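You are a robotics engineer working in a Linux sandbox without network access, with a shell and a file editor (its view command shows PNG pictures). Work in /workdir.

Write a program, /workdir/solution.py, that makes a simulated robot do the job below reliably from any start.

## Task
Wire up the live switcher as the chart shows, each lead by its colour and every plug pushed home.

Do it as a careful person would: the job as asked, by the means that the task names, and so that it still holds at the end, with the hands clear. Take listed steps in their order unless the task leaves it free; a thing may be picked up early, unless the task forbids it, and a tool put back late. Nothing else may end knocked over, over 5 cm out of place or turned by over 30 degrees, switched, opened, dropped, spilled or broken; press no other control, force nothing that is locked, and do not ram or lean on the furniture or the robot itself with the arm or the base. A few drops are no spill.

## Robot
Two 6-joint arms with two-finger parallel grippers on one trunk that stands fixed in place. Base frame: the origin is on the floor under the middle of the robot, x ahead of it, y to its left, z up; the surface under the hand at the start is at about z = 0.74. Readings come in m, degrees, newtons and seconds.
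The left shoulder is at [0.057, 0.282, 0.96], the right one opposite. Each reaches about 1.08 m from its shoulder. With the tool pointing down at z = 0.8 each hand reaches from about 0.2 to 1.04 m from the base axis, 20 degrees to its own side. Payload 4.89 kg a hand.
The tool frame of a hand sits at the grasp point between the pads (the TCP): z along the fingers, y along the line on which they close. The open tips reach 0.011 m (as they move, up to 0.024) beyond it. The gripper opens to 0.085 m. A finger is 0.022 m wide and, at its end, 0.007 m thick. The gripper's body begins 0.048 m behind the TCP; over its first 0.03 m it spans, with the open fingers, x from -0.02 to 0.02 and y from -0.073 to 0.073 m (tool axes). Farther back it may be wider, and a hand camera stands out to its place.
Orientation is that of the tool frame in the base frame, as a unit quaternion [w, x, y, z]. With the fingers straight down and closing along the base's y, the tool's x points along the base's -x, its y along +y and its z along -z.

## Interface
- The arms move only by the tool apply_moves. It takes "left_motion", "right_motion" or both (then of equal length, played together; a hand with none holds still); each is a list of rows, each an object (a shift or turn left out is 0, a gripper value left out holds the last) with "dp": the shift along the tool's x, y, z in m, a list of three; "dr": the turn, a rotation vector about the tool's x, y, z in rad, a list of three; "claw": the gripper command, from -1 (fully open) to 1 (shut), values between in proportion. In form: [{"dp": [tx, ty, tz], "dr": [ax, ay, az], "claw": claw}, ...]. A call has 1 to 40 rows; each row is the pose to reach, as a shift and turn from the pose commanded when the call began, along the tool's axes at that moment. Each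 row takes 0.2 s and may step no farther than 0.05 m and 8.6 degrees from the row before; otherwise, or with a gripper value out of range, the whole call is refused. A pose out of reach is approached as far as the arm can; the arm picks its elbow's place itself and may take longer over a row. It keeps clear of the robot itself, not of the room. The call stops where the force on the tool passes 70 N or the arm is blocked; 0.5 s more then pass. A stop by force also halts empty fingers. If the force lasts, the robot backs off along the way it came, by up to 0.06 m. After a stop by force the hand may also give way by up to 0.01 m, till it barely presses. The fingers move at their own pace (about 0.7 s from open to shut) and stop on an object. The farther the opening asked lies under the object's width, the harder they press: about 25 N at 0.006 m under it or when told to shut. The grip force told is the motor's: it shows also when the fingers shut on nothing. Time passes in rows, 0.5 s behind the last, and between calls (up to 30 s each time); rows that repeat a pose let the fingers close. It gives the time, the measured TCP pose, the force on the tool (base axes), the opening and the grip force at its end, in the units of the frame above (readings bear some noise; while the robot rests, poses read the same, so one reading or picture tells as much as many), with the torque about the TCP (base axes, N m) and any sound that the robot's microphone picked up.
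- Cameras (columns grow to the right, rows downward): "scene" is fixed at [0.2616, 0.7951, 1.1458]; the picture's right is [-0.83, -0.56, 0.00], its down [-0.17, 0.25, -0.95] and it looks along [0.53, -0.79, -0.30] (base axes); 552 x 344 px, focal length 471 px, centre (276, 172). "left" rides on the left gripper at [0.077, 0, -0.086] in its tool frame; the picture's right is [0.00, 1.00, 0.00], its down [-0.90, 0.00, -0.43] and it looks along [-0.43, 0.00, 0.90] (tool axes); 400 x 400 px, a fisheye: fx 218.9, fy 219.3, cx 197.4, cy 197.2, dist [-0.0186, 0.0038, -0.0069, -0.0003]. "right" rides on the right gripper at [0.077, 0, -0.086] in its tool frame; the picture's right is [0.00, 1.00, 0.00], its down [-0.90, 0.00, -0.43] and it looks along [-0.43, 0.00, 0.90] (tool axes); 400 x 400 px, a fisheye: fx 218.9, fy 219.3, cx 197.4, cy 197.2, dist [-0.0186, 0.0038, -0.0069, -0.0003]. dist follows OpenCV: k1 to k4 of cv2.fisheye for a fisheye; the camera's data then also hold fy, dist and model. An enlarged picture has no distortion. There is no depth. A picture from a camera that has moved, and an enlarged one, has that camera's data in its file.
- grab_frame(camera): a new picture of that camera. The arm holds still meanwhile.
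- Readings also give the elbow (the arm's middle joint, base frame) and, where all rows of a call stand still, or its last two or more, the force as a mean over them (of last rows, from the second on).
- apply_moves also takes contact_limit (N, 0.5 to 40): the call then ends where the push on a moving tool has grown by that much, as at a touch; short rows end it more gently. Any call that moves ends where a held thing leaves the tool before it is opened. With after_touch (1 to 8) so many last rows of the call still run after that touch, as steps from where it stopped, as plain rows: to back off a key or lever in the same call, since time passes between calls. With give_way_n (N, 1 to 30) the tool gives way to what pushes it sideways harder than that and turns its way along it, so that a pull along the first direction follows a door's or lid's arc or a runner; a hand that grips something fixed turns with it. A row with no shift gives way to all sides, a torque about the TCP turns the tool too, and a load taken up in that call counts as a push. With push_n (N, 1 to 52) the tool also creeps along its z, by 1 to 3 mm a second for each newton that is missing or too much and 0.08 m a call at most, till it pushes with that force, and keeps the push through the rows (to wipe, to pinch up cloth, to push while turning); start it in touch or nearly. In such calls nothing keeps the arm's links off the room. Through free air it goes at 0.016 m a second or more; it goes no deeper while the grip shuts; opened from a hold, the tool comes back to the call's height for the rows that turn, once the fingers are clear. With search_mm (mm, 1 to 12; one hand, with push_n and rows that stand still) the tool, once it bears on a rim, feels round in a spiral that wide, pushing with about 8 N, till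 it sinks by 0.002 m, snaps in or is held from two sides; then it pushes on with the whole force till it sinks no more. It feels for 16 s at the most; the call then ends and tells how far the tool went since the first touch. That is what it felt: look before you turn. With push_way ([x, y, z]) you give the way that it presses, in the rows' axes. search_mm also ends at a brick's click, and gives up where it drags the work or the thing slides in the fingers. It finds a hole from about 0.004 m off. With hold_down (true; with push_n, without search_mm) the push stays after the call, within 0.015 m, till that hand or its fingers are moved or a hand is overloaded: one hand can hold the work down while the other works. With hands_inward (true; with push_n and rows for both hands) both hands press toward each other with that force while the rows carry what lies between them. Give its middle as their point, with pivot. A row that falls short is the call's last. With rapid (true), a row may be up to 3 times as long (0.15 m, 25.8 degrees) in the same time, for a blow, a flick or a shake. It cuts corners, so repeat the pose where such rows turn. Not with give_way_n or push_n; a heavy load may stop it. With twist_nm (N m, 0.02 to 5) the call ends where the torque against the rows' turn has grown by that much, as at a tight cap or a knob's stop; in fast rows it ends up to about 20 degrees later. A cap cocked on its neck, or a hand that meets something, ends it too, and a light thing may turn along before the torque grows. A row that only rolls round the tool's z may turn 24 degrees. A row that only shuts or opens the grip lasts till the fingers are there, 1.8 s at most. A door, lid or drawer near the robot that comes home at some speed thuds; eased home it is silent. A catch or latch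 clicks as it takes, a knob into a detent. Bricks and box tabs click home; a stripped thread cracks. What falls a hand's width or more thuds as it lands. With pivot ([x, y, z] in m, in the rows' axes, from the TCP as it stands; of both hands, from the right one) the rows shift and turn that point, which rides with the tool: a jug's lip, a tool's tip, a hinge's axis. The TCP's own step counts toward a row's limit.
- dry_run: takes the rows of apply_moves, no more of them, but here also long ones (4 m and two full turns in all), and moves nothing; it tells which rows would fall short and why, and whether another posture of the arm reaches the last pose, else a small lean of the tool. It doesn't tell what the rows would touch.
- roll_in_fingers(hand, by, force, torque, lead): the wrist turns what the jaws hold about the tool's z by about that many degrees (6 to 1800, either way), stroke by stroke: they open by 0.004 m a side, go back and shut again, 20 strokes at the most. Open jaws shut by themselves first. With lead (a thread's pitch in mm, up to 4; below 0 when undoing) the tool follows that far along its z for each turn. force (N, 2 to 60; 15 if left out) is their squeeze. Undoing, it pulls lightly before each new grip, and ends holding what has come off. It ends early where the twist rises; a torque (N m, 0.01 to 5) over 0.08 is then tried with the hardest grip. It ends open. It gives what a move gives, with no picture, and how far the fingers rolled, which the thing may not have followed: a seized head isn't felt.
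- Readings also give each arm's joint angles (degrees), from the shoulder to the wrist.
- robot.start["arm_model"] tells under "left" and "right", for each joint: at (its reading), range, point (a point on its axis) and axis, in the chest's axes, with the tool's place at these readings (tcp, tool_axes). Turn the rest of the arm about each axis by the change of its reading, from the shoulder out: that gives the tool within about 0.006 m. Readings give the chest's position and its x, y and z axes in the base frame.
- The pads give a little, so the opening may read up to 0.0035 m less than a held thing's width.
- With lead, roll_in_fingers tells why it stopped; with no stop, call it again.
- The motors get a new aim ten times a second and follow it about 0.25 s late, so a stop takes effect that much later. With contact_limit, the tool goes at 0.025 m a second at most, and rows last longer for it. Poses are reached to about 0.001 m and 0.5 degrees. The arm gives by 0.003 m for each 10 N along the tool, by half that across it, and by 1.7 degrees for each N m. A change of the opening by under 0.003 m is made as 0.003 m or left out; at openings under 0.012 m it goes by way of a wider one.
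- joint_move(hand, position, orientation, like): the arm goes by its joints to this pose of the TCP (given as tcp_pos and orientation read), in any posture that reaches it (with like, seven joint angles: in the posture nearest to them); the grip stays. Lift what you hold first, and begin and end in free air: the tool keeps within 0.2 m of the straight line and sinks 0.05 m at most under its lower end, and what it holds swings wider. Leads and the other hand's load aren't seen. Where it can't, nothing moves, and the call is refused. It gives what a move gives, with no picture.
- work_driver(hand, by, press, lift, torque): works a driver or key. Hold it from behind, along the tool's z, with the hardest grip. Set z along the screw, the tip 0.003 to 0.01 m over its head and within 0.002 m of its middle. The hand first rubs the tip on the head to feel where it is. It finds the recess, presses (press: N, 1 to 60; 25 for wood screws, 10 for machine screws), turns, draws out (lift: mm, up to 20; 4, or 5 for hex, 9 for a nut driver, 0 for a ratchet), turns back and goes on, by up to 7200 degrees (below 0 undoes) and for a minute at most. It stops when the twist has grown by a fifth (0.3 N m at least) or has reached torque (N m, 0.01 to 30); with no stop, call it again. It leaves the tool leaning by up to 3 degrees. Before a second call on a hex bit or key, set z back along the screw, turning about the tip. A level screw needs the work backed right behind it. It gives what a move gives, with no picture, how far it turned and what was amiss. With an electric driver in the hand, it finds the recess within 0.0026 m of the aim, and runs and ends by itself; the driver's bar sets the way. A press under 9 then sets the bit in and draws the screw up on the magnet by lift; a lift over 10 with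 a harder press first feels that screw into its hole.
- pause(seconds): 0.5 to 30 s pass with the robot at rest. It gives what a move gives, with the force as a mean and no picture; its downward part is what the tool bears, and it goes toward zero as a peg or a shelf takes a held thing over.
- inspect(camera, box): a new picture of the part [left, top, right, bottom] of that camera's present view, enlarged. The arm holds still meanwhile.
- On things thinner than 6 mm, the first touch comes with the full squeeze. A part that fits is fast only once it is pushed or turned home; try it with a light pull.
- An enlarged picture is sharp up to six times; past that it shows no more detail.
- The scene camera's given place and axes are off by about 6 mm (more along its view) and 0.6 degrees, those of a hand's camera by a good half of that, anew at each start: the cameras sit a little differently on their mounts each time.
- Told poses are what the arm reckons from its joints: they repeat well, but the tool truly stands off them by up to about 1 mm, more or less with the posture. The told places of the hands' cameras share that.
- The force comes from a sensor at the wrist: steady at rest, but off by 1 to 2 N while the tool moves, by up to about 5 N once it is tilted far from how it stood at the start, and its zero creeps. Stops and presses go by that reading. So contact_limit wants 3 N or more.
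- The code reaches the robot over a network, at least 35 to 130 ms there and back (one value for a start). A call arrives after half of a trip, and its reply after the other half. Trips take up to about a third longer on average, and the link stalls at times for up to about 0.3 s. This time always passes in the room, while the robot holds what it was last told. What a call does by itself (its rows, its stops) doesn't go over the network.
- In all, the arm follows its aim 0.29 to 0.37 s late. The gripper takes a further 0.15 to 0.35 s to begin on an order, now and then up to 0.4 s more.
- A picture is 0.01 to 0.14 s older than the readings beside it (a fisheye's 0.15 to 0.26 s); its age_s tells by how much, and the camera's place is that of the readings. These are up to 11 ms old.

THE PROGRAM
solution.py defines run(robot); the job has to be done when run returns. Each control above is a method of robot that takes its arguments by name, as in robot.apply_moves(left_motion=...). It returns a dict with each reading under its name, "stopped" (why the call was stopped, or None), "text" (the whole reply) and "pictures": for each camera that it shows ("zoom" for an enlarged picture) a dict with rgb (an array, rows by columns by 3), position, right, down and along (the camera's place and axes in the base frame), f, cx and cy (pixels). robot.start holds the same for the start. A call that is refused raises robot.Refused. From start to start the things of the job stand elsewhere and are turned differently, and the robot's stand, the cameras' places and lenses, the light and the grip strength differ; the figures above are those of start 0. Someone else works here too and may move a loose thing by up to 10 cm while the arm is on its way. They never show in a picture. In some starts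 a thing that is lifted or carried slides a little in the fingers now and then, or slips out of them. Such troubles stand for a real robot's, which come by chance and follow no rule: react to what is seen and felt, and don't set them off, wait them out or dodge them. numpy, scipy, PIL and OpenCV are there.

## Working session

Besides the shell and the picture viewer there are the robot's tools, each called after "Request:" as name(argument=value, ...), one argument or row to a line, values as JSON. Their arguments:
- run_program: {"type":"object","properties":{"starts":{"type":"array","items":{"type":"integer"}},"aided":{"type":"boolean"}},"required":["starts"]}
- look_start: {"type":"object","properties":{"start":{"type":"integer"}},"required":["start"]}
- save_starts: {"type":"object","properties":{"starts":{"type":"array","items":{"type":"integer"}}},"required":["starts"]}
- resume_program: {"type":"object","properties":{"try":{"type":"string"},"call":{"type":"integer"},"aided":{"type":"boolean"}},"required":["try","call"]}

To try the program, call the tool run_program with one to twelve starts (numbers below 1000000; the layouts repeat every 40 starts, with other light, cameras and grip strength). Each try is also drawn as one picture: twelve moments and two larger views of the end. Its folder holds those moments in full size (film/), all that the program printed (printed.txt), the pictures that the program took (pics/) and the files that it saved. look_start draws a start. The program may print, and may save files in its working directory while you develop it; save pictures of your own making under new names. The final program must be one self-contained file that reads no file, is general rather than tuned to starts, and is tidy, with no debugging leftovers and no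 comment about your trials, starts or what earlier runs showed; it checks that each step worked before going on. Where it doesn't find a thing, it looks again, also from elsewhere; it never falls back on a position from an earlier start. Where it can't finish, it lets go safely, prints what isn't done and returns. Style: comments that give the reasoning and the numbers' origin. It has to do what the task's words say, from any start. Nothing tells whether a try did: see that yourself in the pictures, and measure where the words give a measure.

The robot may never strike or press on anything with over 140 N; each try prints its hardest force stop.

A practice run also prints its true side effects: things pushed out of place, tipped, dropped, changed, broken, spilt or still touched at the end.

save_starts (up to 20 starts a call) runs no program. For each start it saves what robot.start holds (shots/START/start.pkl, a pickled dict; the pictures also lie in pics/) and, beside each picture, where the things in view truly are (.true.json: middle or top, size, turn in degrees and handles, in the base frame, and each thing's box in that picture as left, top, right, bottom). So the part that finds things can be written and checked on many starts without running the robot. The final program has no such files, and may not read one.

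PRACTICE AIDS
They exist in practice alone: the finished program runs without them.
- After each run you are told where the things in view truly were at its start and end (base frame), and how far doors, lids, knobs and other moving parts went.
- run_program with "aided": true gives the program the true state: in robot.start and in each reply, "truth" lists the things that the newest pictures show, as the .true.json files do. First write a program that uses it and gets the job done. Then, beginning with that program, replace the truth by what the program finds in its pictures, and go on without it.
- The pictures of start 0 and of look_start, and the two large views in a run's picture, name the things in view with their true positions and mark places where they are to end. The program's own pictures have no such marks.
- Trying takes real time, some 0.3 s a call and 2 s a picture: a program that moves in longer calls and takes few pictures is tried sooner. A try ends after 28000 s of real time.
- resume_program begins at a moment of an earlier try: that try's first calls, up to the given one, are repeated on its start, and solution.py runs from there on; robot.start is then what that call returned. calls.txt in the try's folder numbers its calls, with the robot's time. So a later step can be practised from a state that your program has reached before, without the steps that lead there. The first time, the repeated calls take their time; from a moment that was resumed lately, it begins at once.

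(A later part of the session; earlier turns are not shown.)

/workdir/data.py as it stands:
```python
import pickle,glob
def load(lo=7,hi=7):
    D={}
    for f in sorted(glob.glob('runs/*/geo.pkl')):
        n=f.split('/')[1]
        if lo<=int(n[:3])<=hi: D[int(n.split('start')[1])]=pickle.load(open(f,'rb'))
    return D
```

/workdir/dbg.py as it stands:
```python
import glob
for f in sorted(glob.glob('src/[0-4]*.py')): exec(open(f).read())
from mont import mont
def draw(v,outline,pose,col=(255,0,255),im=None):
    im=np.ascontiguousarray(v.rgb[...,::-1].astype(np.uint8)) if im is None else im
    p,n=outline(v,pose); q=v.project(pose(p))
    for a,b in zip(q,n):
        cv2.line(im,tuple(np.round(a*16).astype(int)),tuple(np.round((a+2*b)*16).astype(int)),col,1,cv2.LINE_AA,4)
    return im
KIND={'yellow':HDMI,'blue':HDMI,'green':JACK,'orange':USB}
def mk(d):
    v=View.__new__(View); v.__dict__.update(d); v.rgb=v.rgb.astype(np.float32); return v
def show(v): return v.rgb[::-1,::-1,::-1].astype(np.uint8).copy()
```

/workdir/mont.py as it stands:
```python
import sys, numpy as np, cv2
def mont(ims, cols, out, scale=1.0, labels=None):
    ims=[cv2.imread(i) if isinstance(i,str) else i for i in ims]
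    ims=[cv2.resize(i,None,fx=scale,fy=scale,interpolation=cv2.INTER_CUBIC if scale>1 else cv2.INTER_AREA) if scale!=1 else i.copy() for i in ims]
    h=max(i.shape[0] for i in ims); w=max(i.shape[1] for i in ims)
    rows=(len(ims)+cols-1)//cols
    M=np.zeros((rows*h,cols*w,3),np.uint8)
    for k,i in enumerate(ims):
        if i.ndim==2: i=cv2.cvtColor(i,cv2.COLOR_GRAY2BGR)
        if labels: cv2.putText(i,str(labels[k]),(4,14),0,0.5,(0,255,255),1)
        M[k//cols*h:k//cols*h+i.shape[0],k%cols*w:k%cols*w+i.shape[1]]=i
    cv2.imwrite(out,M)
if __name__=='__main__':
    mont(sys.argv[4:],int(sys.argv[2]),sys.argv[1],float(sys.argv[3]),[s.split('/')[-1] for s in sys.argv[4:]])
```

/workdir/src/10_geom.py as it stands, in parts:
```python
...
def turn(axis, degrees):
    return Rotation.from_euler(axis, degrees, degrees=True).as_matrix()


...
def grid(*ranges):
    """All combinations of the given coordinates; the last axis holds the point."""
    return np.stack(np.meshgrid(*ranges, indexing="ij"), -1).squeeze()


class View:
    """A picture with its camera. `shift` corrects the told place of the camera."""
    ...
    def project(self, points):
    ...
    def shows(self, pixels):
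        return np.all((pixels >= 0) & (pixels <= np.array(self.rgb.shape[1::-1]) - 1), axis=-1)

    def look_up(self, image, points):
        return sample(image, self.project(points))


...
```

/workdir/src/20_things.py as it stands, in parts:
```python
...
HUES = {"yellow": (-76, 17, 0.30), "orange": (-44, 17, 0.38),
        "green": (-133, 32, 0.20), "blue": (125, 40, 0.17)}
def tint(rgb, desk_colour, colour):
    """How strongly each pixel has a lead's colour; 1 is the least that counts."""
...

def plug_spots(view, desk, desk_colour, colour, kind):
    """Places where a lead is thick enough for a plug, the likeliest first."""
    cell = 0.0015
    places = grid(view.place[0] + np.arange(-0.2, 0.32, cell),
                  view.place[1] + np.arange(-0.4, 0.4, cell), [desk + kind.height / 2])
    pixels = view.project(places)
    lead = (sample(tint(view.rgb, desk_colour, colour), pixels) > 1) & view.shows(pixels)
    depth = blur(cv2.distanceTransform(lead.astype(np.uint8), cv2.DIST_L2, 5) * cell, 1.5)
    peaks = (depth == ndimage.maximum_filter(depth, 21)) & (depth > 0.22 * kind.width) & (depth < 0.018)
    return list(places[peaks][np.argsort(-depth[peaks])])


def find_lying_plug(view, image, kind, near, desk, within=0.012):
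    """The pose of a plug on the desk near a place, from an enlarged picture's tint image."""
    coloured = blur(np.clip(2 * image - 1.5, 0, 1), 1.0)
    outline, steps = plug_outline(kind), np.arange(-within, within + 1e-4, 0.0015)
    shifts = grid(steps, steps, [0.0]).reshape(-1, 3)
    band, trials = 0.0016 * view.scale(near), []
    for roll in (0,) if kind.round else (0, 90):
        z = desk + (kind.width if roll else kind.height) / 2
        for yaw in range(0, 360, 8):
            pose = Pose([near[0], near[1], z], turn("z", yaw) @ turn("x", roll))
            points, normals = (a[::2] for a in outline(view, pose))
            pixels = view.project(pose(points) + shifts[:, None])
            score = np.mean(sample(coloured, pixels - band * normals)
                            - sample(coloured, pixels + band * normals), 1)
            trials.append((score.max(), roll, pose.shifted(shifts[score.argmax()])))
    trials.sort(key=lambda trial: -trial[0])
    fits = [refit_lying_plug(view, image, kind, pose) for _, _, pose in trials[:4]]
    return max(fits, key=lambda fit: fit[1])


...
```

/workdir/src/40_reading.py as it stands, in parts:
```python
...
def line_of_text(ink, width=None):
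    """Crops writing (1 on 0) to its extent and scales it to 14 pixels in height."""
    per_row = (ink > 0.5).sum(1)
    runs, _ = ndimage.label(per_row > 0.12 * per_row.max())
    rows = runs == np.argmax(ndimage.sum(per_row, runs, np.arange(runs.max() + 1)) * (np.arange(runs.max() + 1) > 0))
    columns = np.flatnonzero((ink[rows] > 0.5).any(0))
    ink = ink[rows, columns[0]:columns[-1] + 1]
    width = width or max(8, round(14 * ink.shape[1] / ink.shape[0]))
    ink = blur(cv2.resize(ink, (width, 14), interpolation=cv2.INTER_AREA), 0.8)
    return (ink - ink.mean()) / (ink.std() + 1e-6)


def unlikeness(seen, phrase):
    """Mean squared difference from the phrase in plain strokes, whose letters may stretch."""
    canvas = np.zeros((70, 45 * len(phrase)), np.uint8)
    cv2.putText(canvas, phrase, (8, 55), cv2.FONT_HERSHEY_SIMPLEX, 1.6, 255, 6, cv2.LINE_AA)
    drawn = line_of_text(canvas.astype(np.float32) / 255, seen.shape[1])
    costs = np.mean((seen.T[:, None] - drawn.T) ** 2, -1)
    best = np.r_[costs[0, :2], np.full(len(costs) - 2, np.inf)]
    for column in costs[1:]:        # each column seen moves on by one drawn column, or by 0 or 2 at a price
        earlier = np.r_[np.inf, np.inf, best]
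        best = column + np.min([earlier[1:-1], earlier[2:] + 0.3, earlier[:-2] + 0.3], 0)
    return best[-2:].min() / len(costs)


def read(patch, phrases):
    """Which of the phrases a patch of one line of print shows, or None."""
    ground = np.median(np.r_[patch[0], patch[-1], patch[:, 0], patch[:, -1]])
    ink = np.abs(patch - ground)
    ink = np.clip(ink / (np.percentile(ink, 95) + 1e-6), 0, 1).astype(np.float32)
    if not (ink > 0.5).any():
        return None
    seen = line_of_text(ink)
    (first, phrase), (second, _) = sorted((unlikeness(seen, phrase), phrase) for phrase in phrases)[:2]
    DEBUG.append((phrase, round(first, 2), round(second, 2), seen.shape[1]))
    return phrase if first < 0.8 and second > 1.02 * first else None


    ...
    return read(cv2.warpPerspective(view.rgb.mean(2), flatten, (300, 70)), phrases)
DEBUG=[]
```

```bash
cd /workdir && python3 - <<'E'
s=open('src/40_reading.py').read()
s=s.replace("255, 6, cv2.LINE_AA","255, 4, cv2.LINE_AA").replace("earlier[2:] + 0.3, earlier[:-2] + 0.3","earlier[2:] + 0.1, earlier[:-2] + 0.1")
s=s.replace("    DEBUG.append((phrase, round(first, 2), round(second, 2), seen.shape[1]))\n","").replace("DEBUG=[]\n","").replace("first < 0.8 and second > 1.02 * first","first < 0.7 and second > 1.08 * first")
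s=s.replace('''    rows = runs == np.argmax(ndimage.sum(per_row, runs, np.arange(runs.max() + 1)) * (np.arange(runs.max() + 1) > 0))
''','''    rows = runs == 1 + np.bincount(runs, per_row)[1:].argmax()
''')
open('src/40_reading.py','w').write(s)
s=open('src/20_things.py').read()
a=s.index('def plug_spots'); b=s.index('def find_lying_plug')
s=s[:a]+'''def plug_spots(view, image, kind, desk):
    """Where a lead swells to a plug's size, with bare desk on both sides: (score, place), best first."""
    cell = 0.0015
    places = grid(view.place[0] + np.arange(-0.15, 0.36, cell),
                  view.place[1] + np.arange(-0.36, 0.36, cell), [desk + kind.height / 2])
    lead = np.clip(view.look_up(image, places) - 0.6, 0, 1).astype(np.float32)
    around, score = grid(cell * np.arange(-18, 19), cell * np.arange(-18, 19), [0.0]), 0.0
    for yaw in range(0, 180, 15):
        along, across, _ = np.moveaxis(around @ turn("z", yaw), -1, 0)

        def strip(middle, width):
            mask = np.float32((np.abs(along) < 0.45 * kind.length) & (np.abs(across - middle) < width / 2))
            return cv2.filter2D(lead, -1, mask / mask.sum())

        beside = kind.width / 2 + 0.008
        flanks = np.minimum(strip(0.3 * kind.width, 0.004), strip(-0.3 * kind.width, 0.004))
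        score = np.maximum(score, flanks - np.maximum(strip(beside, 0.005), strip(-beside, 0.005)))
    peaks = (score == ndimage.maximum_filter(score, 25)) & (score > 0.25) & view.shows(view.project(places))
    return sorted(zip(score[peaks], places[peaks]), key=lambda spot: -spot[0])


'''+s[b:]
open('src/20_things.py','w').write(s)
E
cat > t2.py <<'E'
from dbg import *
from data import *
import time,pickle
D=load(); OFF=pickle.load(open('off.pkl','rb')); G=[];B=[]
for s in D:
  face=[t for t in D[s]['truth'] if t['name']=='switcher'][0]['centre'][0]-.07
  for h,c,(p,R) in D[s]['survey']:
    v=View(c,R@OFF[s,h]); g=grid(np.arange(.68,.8,.005),v.place[1]+np.arange(-.15,.15,.005),[.74]); dc=np.median(v.look_up(v.rgb,g).reshape(-1,3),0)
    for col in HUES:
        t0=time.time(); sp=plug_spots(v,tint(v.rgb,dc,col),KIND[col],.74); t0=time.time()-t0
        tr=np.array([t['centre'] for t in D[s]['truth'] if t['name']==col+' plug']); hit=set()
        for sc,pl in sp:
            d=np.linalg.norm(tr-pl,axis=1)
            if d.min()<.02: G.append(sc); hit.add(d.argmin())
            elif pl[0]<face+.03: B.append(sc); print('false',s,h,col,round(float(sc),2),pl[:2].round(2),end=' | ')
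        for i,t in enumerate(tr):
            if i not in hit and abs(t[1]-v.place[1])<.3: print('MISS',s,h,col,t,end=' | ')
print('\n',np.sort(G).round(2)[:20],np.sort(B).round(2)[-20:],t0)
E
python3 t2.py
```

```text
false 0 left yellow 0.28 [0.69 0.16] | false 0 left yellow 0.27 [0.69 0.19] | false 0 left yellow 0.27 [0.7  0.22] | false 0 left yellow 0.26 [0.7  0.24] | false 0 left green 0.37 [0.65 0.23] | false 0 left green 0.36 [0.64 0.18] | false 0 left green 0.31 [0.66 0.31] | false 0 left blue 0.42 [ 0.57 -0.13] | false 0 left blue 0.4 [ 0.5  -0.14] | false 0 left blue 0.4 [ 0.51 -0.14] | false 0 left blue 0.38 [ 0.64 -0.03] | false 0 left blue 0.28 [ 0.6  -0.09] | false 0 right yellow 0.28 [0.69 0.08] | false 0 right orange 0.29 [ 0.65 -0.27] | false 0 right orange 0.28 [ 0.66 -0.21] | false 0 right orange 0.28 [ 0.67 -0.17] | false 0 right orange 0.27 [ 0.69 -0.13] | false 0 right blue 0.41 [ 0.57 -0.46] | false 0 right blue 0.39 [ 0.74 -0.42] | false 0 right blue 0.35 [ 0.68 -0.39] | false 0 right blue 0.33 [ 0.65 -0.31] | false 0 right blue 0.33 [ 0.64 -0.29] | false 0 right blue 0.29 [ 0.62 -0.24] | false 0 right blue 0.27 [ 0.62 -0.22] | false 0 right blue 0.26 [ 0.61 -0.18] | false 0 right blue 0.25 [ 0.6 -0.1] | false 1 left yellow 0.3 [0.64 0.12] | false 1 left yellow 0.29 [0.71 0.09] | false 1 left yellow 0.29 [0.64 0.16] | false 1 left yellow 0.29 [0.63 0.24] | false 1 left yellow 0.29 [0.63 0.35] | false 1 left yellow 0.27 [0.63 0.39] | false 1 left yellow 0.26 [0.63 0.31] | false 1 left green 0.38 [0.66 0.26] | false 1 left green 0.37 [0.66 0.22] | false 1 left green 0.36 [0.68 0.37] | false 1 left green 0.34 [0.68 0.34] | false 1 left blue 0.41 [ 0.57 -0.09] | false 1 left blue 0.29 [0.74 0.01] | false 1 left blue 0.29 [ 0.67 -0.03] | false 1 left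 blue 0.28 [ 0.66 -0.13] | false 1 left blue 0.27 [ 0.69 -0.  ] | false 1 left blue 0.27 [ 0.66 -0.11] | false 1 left blue 0.27 [ 0.67 -0.06] | false 1 right blue 0.35 [ 0.57 -0.43] | false 1 right blue 0.34 [ 0.69 -0.38] | false 1 right blue 0.32 [ 0.64 -0.34] | false 1 right blue 0.27 [ 0.64 -0.3 ] | false 1 right blue 0.27 [ 0.66 -0.15] | false 11 left yellow 0.31 [0.67 0.09] | false 11 left yellow 0.31 [0.67 0.14] | false 11 left yellow 0.31 [0.67 0.21] | false 11 left yellow 0.3 [0.67 0.06] | false 11 left yellow 0.3 [0.68 0.03] | false 11 left yellow 0.29 [0.67 0.19] | false 11 left yellow 0.29 [0.69 0.27] | false 11 left yellow 0.28 [ 0.68 -0.01] | false 11 left yellow 0.27 [0.72 0.27] | false 11 left yellow 0.27 [ 0.69 -0.04] | false 11 left green 0.37 [0.7  0.16] | false 11 left green 0.36 [0.71 0.08] | false 11 left green 0.36 [0.71 0.09] | false 11 left green 0.35 [0.72 0.04] | false 11 left green 0.34 [0.7  0.18] | false 11 right yellow 0.27 [ 0.69 -0.1 ] | false 11 right green 0.3 [0.72 0.02] | false 11 right blue 0.42 [ 0.62 -0.49] | false 11 right blue 0.3 [ 0.67 -0.38] | false 11 right blue 0.29 [ 0.68 -0.5 ] | false 11 right blue 0.29 [ 0.68 -0.47] | false 11 right blue 0.29 [ 0.67 -0.41] | false 11 right blue 0.28 [ 0.68 -0.44] | false 11 right blue 0.28 [ 0.67 -0.34] | false 11 right blue 0.26 [ 0.72 -0.55] | false 13 left yellow 0.3 [0.68 0.15] | false 13 left yellow 0.28 [0.68 0.09] | false 13 left yellow 0.27 [0.68 0.21] | false 13 left yellow 0.27 [0.68 0.24] | false 13 left yellow 0.25 [0.74 0.03] | false 13 left green 0.4 [0.72 0.11] | false 13 left green 0.39 [0.69 0.12] | false 13 left green 0.38 [0.77 0.09] | false 13 left green 0.37 [0.65 0.16] | false 13 left green 0.28 [0.63 0.2 ] | false 13 left blue 0.4 [ 0.57 -0.13] | false 13 left blue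 0.37 [ 0.72 -0.03] | false 13 left blue 0.34 [ 0.67 -0.07] | false 13 left blue 0.33 [ 0.67 -0.11] | false 13 right yellow 0.27 [0.69 0.05] | false 13 right orange 0.26 [ 0.7  -0.18] | false 13 right orange 0.26 [ 0.69 -0.28] | false 13 right orange 0.26 [ 0.69 -0.22] | false 13 right blue 0.42 [ 0.57 -0.47] | false 13 right blue 0.32 [ 0.66 -0.38] | false 13 right blue 0.27 [ 0.66 -0.31] | false 13 right blue 0.27 [ 0.66 -0.26] | false 16 left yellow 0.34 [0.67 0.12] | false 16 left yellow 0.3 [0.68 0.24] | false 16 left yellow 0.3 [0.66 0.08] | false 16 left yellow 0.28 [0.69 0.05] | false 16 left yellow 0.26 [0.71 0.41] | false 16 left yellow 0.26 [0.68 0.2 ] | false 16 left yellow 0.25 [0.7  0.37] | false 16 left green 0.4 [0.63 0.26] | false 16 left green 0.4 [0.63 0.29] | false 16 left green 0.37 [0.64 0.19] | false 16 left green 0.34 [0.64 0.15] | false 16 left blue 0.41 [ 0.57 -0.12] | false 16 left blue 0.25 [ 0.5  -0.14] | false 16 left blue 0.25 [ 0.51 -0.14] | false 16 left blue 0.25 [ 0.51 -0.14] | false 16 right yellow 0.26 [0.68 0.05] | false 16 right orange 0.29 [ 0.65 -0.25] | false 16 right orange 0.28 [ 0.64 -0.22] | false 16 right orange 0.28 [ 0.64 -0.19] | false 16 right orange 0.27 [ 0.68 -0.31] | false 16 right blue 0.4 [ 0.57 -0.46] | false 16 right blue 0.39 [ 0.67 -0.37] | false 16 right blue 0.39 [ 0.73 -0.41] | false 16 right blue 0.33 [ 0.7  -0.41] | false 16 right blue 0.28 [ 0.66 -0.16] | false 16 right blue 0.26 [ 0.66 -0.07] | false 16 right blue 0.25 [ 0.66 -0.19] | false 19 left yellow 0.37 [ 0.58 -0.03] | false 19 left yellow 0.35 [ 0.63 -0.05] | false 19 left yellow 0.29 [0.61 0.32] | false 19 left green 0.37 [0.7  0.13] | false 19 left green 0.36 [0.7 0.1] | false 19 left green 0.35 [0.7  0.21] | false 19 left green 0.34 [0.7  0.19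] | false 19 left blue 0.9 [ 0.53 -0.14] | false 19 left blue 0.89 [ 0.56 -0.14] | false 19 right yellow 0.33 [ 0.6  -0.05] | false 19 right yellow 0.31 [ 0.58 -0.04] | false 19 right blue 0.4 [ 0.57 -0.48] | false 19 right blue 0.27 [ 0.68 -0.39] | false 19 right blue 0.26 [ 0.68 -0.34] | false 21 left yellow 0.39 [ 0.65 -0.08] | false 21 left yellow 0.37 [ 0.61 -0.07] | false 21 left yellow 0.34 [0.59 0.07] | false 21 left yellow 0.33 [0.6  0.02] | false 21 left yellow 0.33 [0.59 0.23] | false 21 left yellow 0.33 [0.59 0.19] | false 21 left yellow 0.32 [0.59 0.11] | false 21 left yellow 0.32 [0.59 0.15] | false 21 left yellow 0.3 [0.6  0.29] | false 21 left green 0.39 [0.65 0.14] | false 21 left green 0.39 [0.65 0.07] | false 21 left green 0.38 [0.65 0.2 ] | false 21 left green 0.36 [0.65 0.1 ] | false 21 left blue 0.99 [ 0.54 -0.14] | false 21 left blue 0.31 [ 0.68 -0.12] | false 21 right yellow 0.35 [ 0.6  -0.05] | false 21 right yellow 0.33 [ 0.6 -0. ] | false 21 right yellow 0.3 [ 0.66 -0.08] | false 21 right yellow 0.3 [ 0.63 -0.08] | false 21 right yellow 0.29 [0.59 0.07] | false 21 right yellow 0.28 [0.6  0.03] | false 21 right orange 0.34 [ 0.66 -0.28] | false 21 right orange 0.3 [ 0.65 -0.32] | false 21 right orange 0.27 [ 0.69 -0.21] | false 21 right green 0.36 [0.65 0.07] | false 21 right blue 0.42 [ 0.57 -0.48] | false 21 right blue 0.4 [ 0.71 -0.47] | false 21 right blue 0.35 [ 0.65 -0.41] | false 21 right blue 0.32 [ 0.67 -0.33] | false 21 right blue 0.31 [ 0.67 -0.31] | false 21 right blue 0.3 [ 0.65 -0.45] | false 21 right blue 0.27 [ 0.67 -0.28] | false 25 left yellow 0.31 [0.67 0.24] | false 25 left yellow 0.31 [0.66 0.15] | false 25 left yellow 0.3 [0.69 0.09] | false 25 left yellow 0.29 [0.72 0.09] | false 25 left yellow 0.28 [0.67 0.2 ] | false 25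 left yellow 0.28 [0.67 0.28] | false 25 left yellow 0.27 [0.68 0.32] | false 25 left yellow 0.26 [0.68 0.37] | false 25 left yellow 0.26 [0.68 0.35] | false 25 left yellow 0.25 [0.68 0.4 ] | false 25 left green 0.37 [0.68 0.24] | false 25 left green 0.37 [0.68 0.17] | false 25 left green 0.37 [0.68 0.26] | false 25 left blue 0.41 [ 0.57 -0.11] | false 25 left blue 0.4 [ 0.68 -0.14] | false 25 left blue 0.37 [ 0.67 -0.07] | false 25 left blue 0.35 [0.71 0.03] | false 25 left blue 0.35 [ 0.67 -0.02] | false 25 left blue 0.32 [ 0.67 -0.1 ] | false 25 right orange 0.26 [ 0.65 -0.17] | false 25 right blue 0.42 [ 0.57 -0.45] | false 25 right blue 0.3 [ 0.69 -0.33] | false 27 left yellow 0.36 [0.59 0.24] | false 27 left yellow 0.35 [0.59 0.28] | false 27 left yellow 0.34 [0.59 0.21] | false 27 left yellow 0.33 [0.59 0.16] | false 27 left yellow 0.32 [0.6  0.01] | false 27 left yellow 0.32 [0.6  0.05] | false 27 left yellow 0.31 [0.59 0.13] | false 27 left yellow 0.3 [0.61 0.37] | false 27 left green 0.4 [0.7  0.21] | false 27 left green 0.39 [0.7  0.09] | false 27 left green 0.37 [0.69 0.12] | false 27 left green 0.37 [0.69 0.18] | false 27 left green 0.36 [0.69 0.15] | false 27 left blue 0.4 [ 0.57 -0.12] | false 27 left blue 0.27 [ 0.63 -0.1 ] | false 27 right yellow 0.33 [ 0.67 -0.03] | false 27 right yellow 0.3 [ 0.6 -0. ] | false 27 right yellow 0.29 [ 0.62 -0.03] | false 27 right yellow 0.26 [0.6  0.04] | false 27 right orange 0.28 [ 0.67 -0.26] | false 27 right green 0.43 [0.7  0.07] | false 27 right blue 0.4 [ 0.58 -0.46] | false 27 right blue 0.38 [ 0.61 -0.4 ] | false 27 right blue 0.34 [ 0.7  -0.06] | false 27 right blue 0.34 [ 0.6  -0.35] | false 27 right blue 0.33 [ 0.61 -0.33] | false 27 right blue 0.32 [ 0.62 -0.21] | false 27 right blue 0.31 [ 0.61 -0.28] | false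 27 right blue 0.31 [ 0.65 -0.45] | false 27 right blue 0.31 [ 0.63 -0.11] | false 27 right blue 0.3 [ 0.62 -0.19] | false 27 right blue 0.3 [ 0.63 -0.13] | false 3 left yellow 0.34 [0.72 0.02] | false 3 left yellow 0.33 [0.74 0.02] | false 3 left yellow 0.33 [0.71 0.2 ] | false 3 left yellow 0.32 [0.69 0.08] | false 3 left yellow 0.32 [0.69 0.1 ] | false 3 left yellow 0.31 [0.81 0.4 ] | false 3 left yellow 0.31 [0.74 0.36] | false 3 left yellow 0.29 [0.7  0.15] | false 3 left yellow 0.27 [0.73 0.28] | false 3 left green 0.4 [0.7  0.13] | false 3 left green 0.4 [0.69 0.19] | false 3 left green 0.39 [0.69 0.17] | false 3 left green 0.38 [0.71 0.09] | false 3 left blue 0.88 [ 0.54 -0.14] | false 3 left blue 0.28 [ 0.67 -0.1 ] | false 3 left blue 0.28 [ 0.65 -0.13] | false 3 right green 0.9 [0.8  0.06] | false 3 right green 0.3 [0.72 0.06] | false 3 right blue 0.4 [ 0.65 -0.49] | false 3 right blue 0.4 [ 0.58 -0.48] | false 3 right blue 0.37 [ 0.63 -0.45] | false 3 right blue 0.35 [ 0.62 -0.41] | false 3 right blue 0.35 [ 0.68 -0.49] | false 3 right blue 0.34 [ 0.63 -0.37] | false 3 right blue 0.29 [ 0.63 -0.33] | false 3 right blue 0.28 [ 0.63 -0.27] | false 6 left yellow 0.38 [0.58 0.43] | false 6 left yellow 0.33 [0.58 0.38] | false 6 left yellow 0.32 [0.64 0.15] | false 6 left yellow 0.31 [0.63 0.17] | false 6 left yellow 0.31 [0.63 0.2 ] | false 6 left yellow 0.3 [0.58 0.36] | false 6 left yellow 0.3 [0.61 0.25] | false 6 left yellow 0.29 [0.6  0.31] | false 6 left yellow 0.29 [0.61 0.27] | false 6 left yellow 0.29 [0.6  0.29] | false 6 left green 0.39 [0.65 0.26] | false 6 left green 0.37 [0.64 0.34] | false 6 left green 0.37 [0.64 0.37] | false 6 left green 0.36 [0.65 0.23] | false 6 left blue 0.4 [ 0.57 -0.1 ] | false 6 left blue 0.33 [0.64 0.02] | false 6 left blue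 0.29 [ 0.61 -0.12] | false 6 left blue 0.28 [ 0.6  -0.04] | false 6 left blue 0.27 [ 0.6  -0.08] | false 6 right blue 0.41 [ 0.74 -0.36] | false 6 right blue 0.39 [ 0.57 -0.43] | false 6 right blue 0.29 [ 0.68 -0.34] | false 6 right blue 0.27 [ 0.66 -0.29] | false 8 left yellow 0.33 [0.74 0.1 ] | false 8 left yellow 0.33 [0.74 0.07] | false 8 left yellow 0.31 [0.76 0.03] | false 8 left yellow 0.31 [0.74 0.05] | false 8 left yellow 0.3 [0.73 0.21] | false 8 left yellow 0.29 [0.76 0.36] | false 8 left yellow 0.29 [0.74 0.28] | false 8 left yellow 0.28 [0.84 0.4 ] | false 8 left yellow 0.28 [0.74 0.25] | false 8 left yellow 0.27 [0.73 0.18] | MISS 8 left yellow [0.887 0.391 0.746] | false 8 left green 0.42 [0.72 0.16] | false 8 left green 0.41 [0.77 0.25] | false 8 left green 0.41 [0.75 0.23] | false 8 left green 0.38 [0.71 0.13] | false 8 left blue 1.0 [ 0.56 -0.14] | false 8 left blue 1.0 [ 0.56 -0.14] | false 8 left blue 1.0 [ 0.56 -0.14] | false 8 left blue 1.0 [ 0.56 -0.14] | false 8 left blue 1.0 [ 0.56 -0.14] | false 8 left blue 1.0 [ 0.56 -0.14] | false 8 left blue 1.0 [ 0.56 -0.14] | false 8 left blue 1.0 [ 0.56 -0.14] | false 8 left blue 1.0 [ 0.56 -0.14] | false 8 left blue 1.0 [ 0.56 -0.14] | false 8 left blue 1.0 [ 0.56 -0.14] | false 8 left blue 1.0 [ 0.56 -0.14] | false 8 left blue 1.0 [ 0.56 -0.14] | false 8 left blue 1.0 [ 0.57 -0.14] | false 8 left blue 1.0 [ 0.57 -0.14] | false 8 left blue 1.0 [ 0.57 -0.14] | false 8 left blue 1.0 [ 0.57 -0.14] | false 8 left blue 1.0 [ 0.57 -0.14] | false 8 left blue 1.0 [ 0.57 -0.14] | false 8 left blue 1.0 [ 0.57 -0.14] | false 8 left blue 1.0 [ 0.57 -0.14] | false 8 left blue 1.0 [ 0.57 -0.14] | false 8 left blue 1.0 [ 0.57 -0.14] | false 8 left blue 1.0 [ 0.57 -0.14] | false 8 left blue 1.0 [ 0.57 -0.14] | false 8 left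 blue 1.0 [ 0.58 -0.14] | false 8 left blue 1.0 [ 0.58 -0.14] | false 8 left blue 1.0 [ 0.58 -0.14] | false 8 left blue 1.0 [ 0.58 -0.14] | false 8 left blue 1.0 [ 0.58 -0.14] | false 8 left blue 1.0 [ 0.58 -0.14] | false 8 left blue 1.0 [ 0.58 -0.14] | false 8 left blue 1.0 [ 0.58 -0.14] | false 8 left blue 1.0 [ 0.58 -0.14] | false 8 left blue 1.0 [ 0.58 -0.14] | false 8 left blue 1.0 [ 0.58 -0.14] | false 8 left blue 1.0 [ 0.58 -0.14] | false 8 left blue 1.0 [ 0.58 -0.14] | false 8 left blue 1.0 [ 0.58 -0.14] | false 8 left blue 1.0 [ 0.59 -0.14] | false 8 left blue 1.0 [ 0.59 -0.14] | false 8 left blue 1.0 [ 0.59 -0.14] | false 8 left blue 1.0 [ 0.59 -0.14] | false 8 left blue 1.0 [ 0.59 -0.14] | false 8 left blue 1.0 [ 0.59 -0.14] | false 8 left blue 1.0 [ 0.59 -0.14] | false 8 left blue 1.0 [ 0.59 -0.14] | false 8 left blue 1.0 [ 0.59 -0.14] | false 8 left blue 1.0 [ 0.59 -0.14] | false 8 left blue 1.0 [ 0.59 -0.14] | false 8 left blue 1.0 [ 0.59 -0.14] | false 8 left blue 1.0 [ 0.59 -0.14] | false 8 left blue 1.0 [ 0.59 -0.14] | false 8 left blue 1.0 [ 0.6  -0.14] | false 8 left blue 1.0 [ 0.6  -0.14] | false 8 left blue 1.0 [ 0.6  -0.14] | false 8 left blue 1.0 [ 0.6  -0.14] | false 8 left blue 1.0 [ 0.6  -0.14] | false 8 left blue 1.0 [ 0.6  -0.14] | false 8 left blue 1.0 [ 0.6  -0.14] | false 8 left blue 1.0 [ 0.6  -0.14] | false 8 left blue 1.0 [ 0.6  -0.14] | false 8 left blue 1.0 [ 0.6  -0.14] | false 8 left blue 1.0 [ 0.6  -0.14] | false 8 left blue 1.0 [ 0.6  -0.14] | false 8 left blue 1.0 [ 0.61 -0.14] | false 8 left blue 1.0 [ 0.61 -0.14] | false 8 left blue 1.0 [ 0.61 -0.14] | false 8 left blue 1.0 [ 0.61 -0.14] | false 8 left blue 1.0 [ 0.61 -0.14] | false 8 left blue 1.0 [ 0.61 -0.14] | false 8 left blue 1.0 [ 0.61 -0.14] | false 8 left blue 1.0 [ 0.61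 -0.14] | false 8 left blue 1.0 [ 0.61 -0.14] | false 8 left blue 1.0 [ 0.61 -0.14] | false 8 left blue 1.0 [ 0.61 -0.14] | false 8 left blue 1.0 [ 0.61 -0.14] | false 8 left blue 1.0 [ 0.61 -0.14] | false 8 left blue 1.0 [ 0.61 -0.14] | false 8 left blue 1.0 [ 0.62 -0.14] | false 8 left blue 1.0 [ 0.62 -0.14] | false 8 left blue 1.0 [ 0.62 -0.14] | false 8 left blue 1.0 [ 0.62 -0.14] | false 8 left blue 1.0 [ 0.62 -0.14] | false 8 left blue 0.29 [ 0.76 -0.08] | false 8 left blue 0.28 [ 0.69 -0.12] | false 8 left blue 0.27 [ 0.71 -0.1 ] | false 8 right yellow 0.39 [0.74 0.05] | false 8 right yellow 0.39 [0.76 0.03] | false 8 right orange 0.27 [ 0.73 -0.23] | false 8 right orange 0.26 [ 0.72 -0.26] | false 8 right blue 0.42 [ 0.62 -0.48] | false 8 right blue 0.36 [ 0.64 -0.43] | false 8 right blue 0.34 [ 0.64 -0.37] | false 8 right blue 0.31 [ 0.66 -0.32] | false 8 right blue 0.26 [ 0.67 -0.23] | false 8 right blue 0.26 [ 0.66 -0.27] | false 8 right blue 0.26 [ 0.67 -0.2 ] | false 8 right blue 0.26 [ 0.68 -0.15] | false 8 right blue 0.26 [ 0.68 -0.17] | 
 [0.32 0.32 0.32 0.44 0.44 0.49 0.49 0.49 0.49 0.72 0.78 0.85 0.87 0.89
 0.9  0.9  0.91 0.91 0.91 0.92] [1. 1. 1. 1. 1. 1. 1. 1. 1. 1. 1. 1. 1. 1. 1. 1. 1. 1. 1. 1.] 0.3469734191894531
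```

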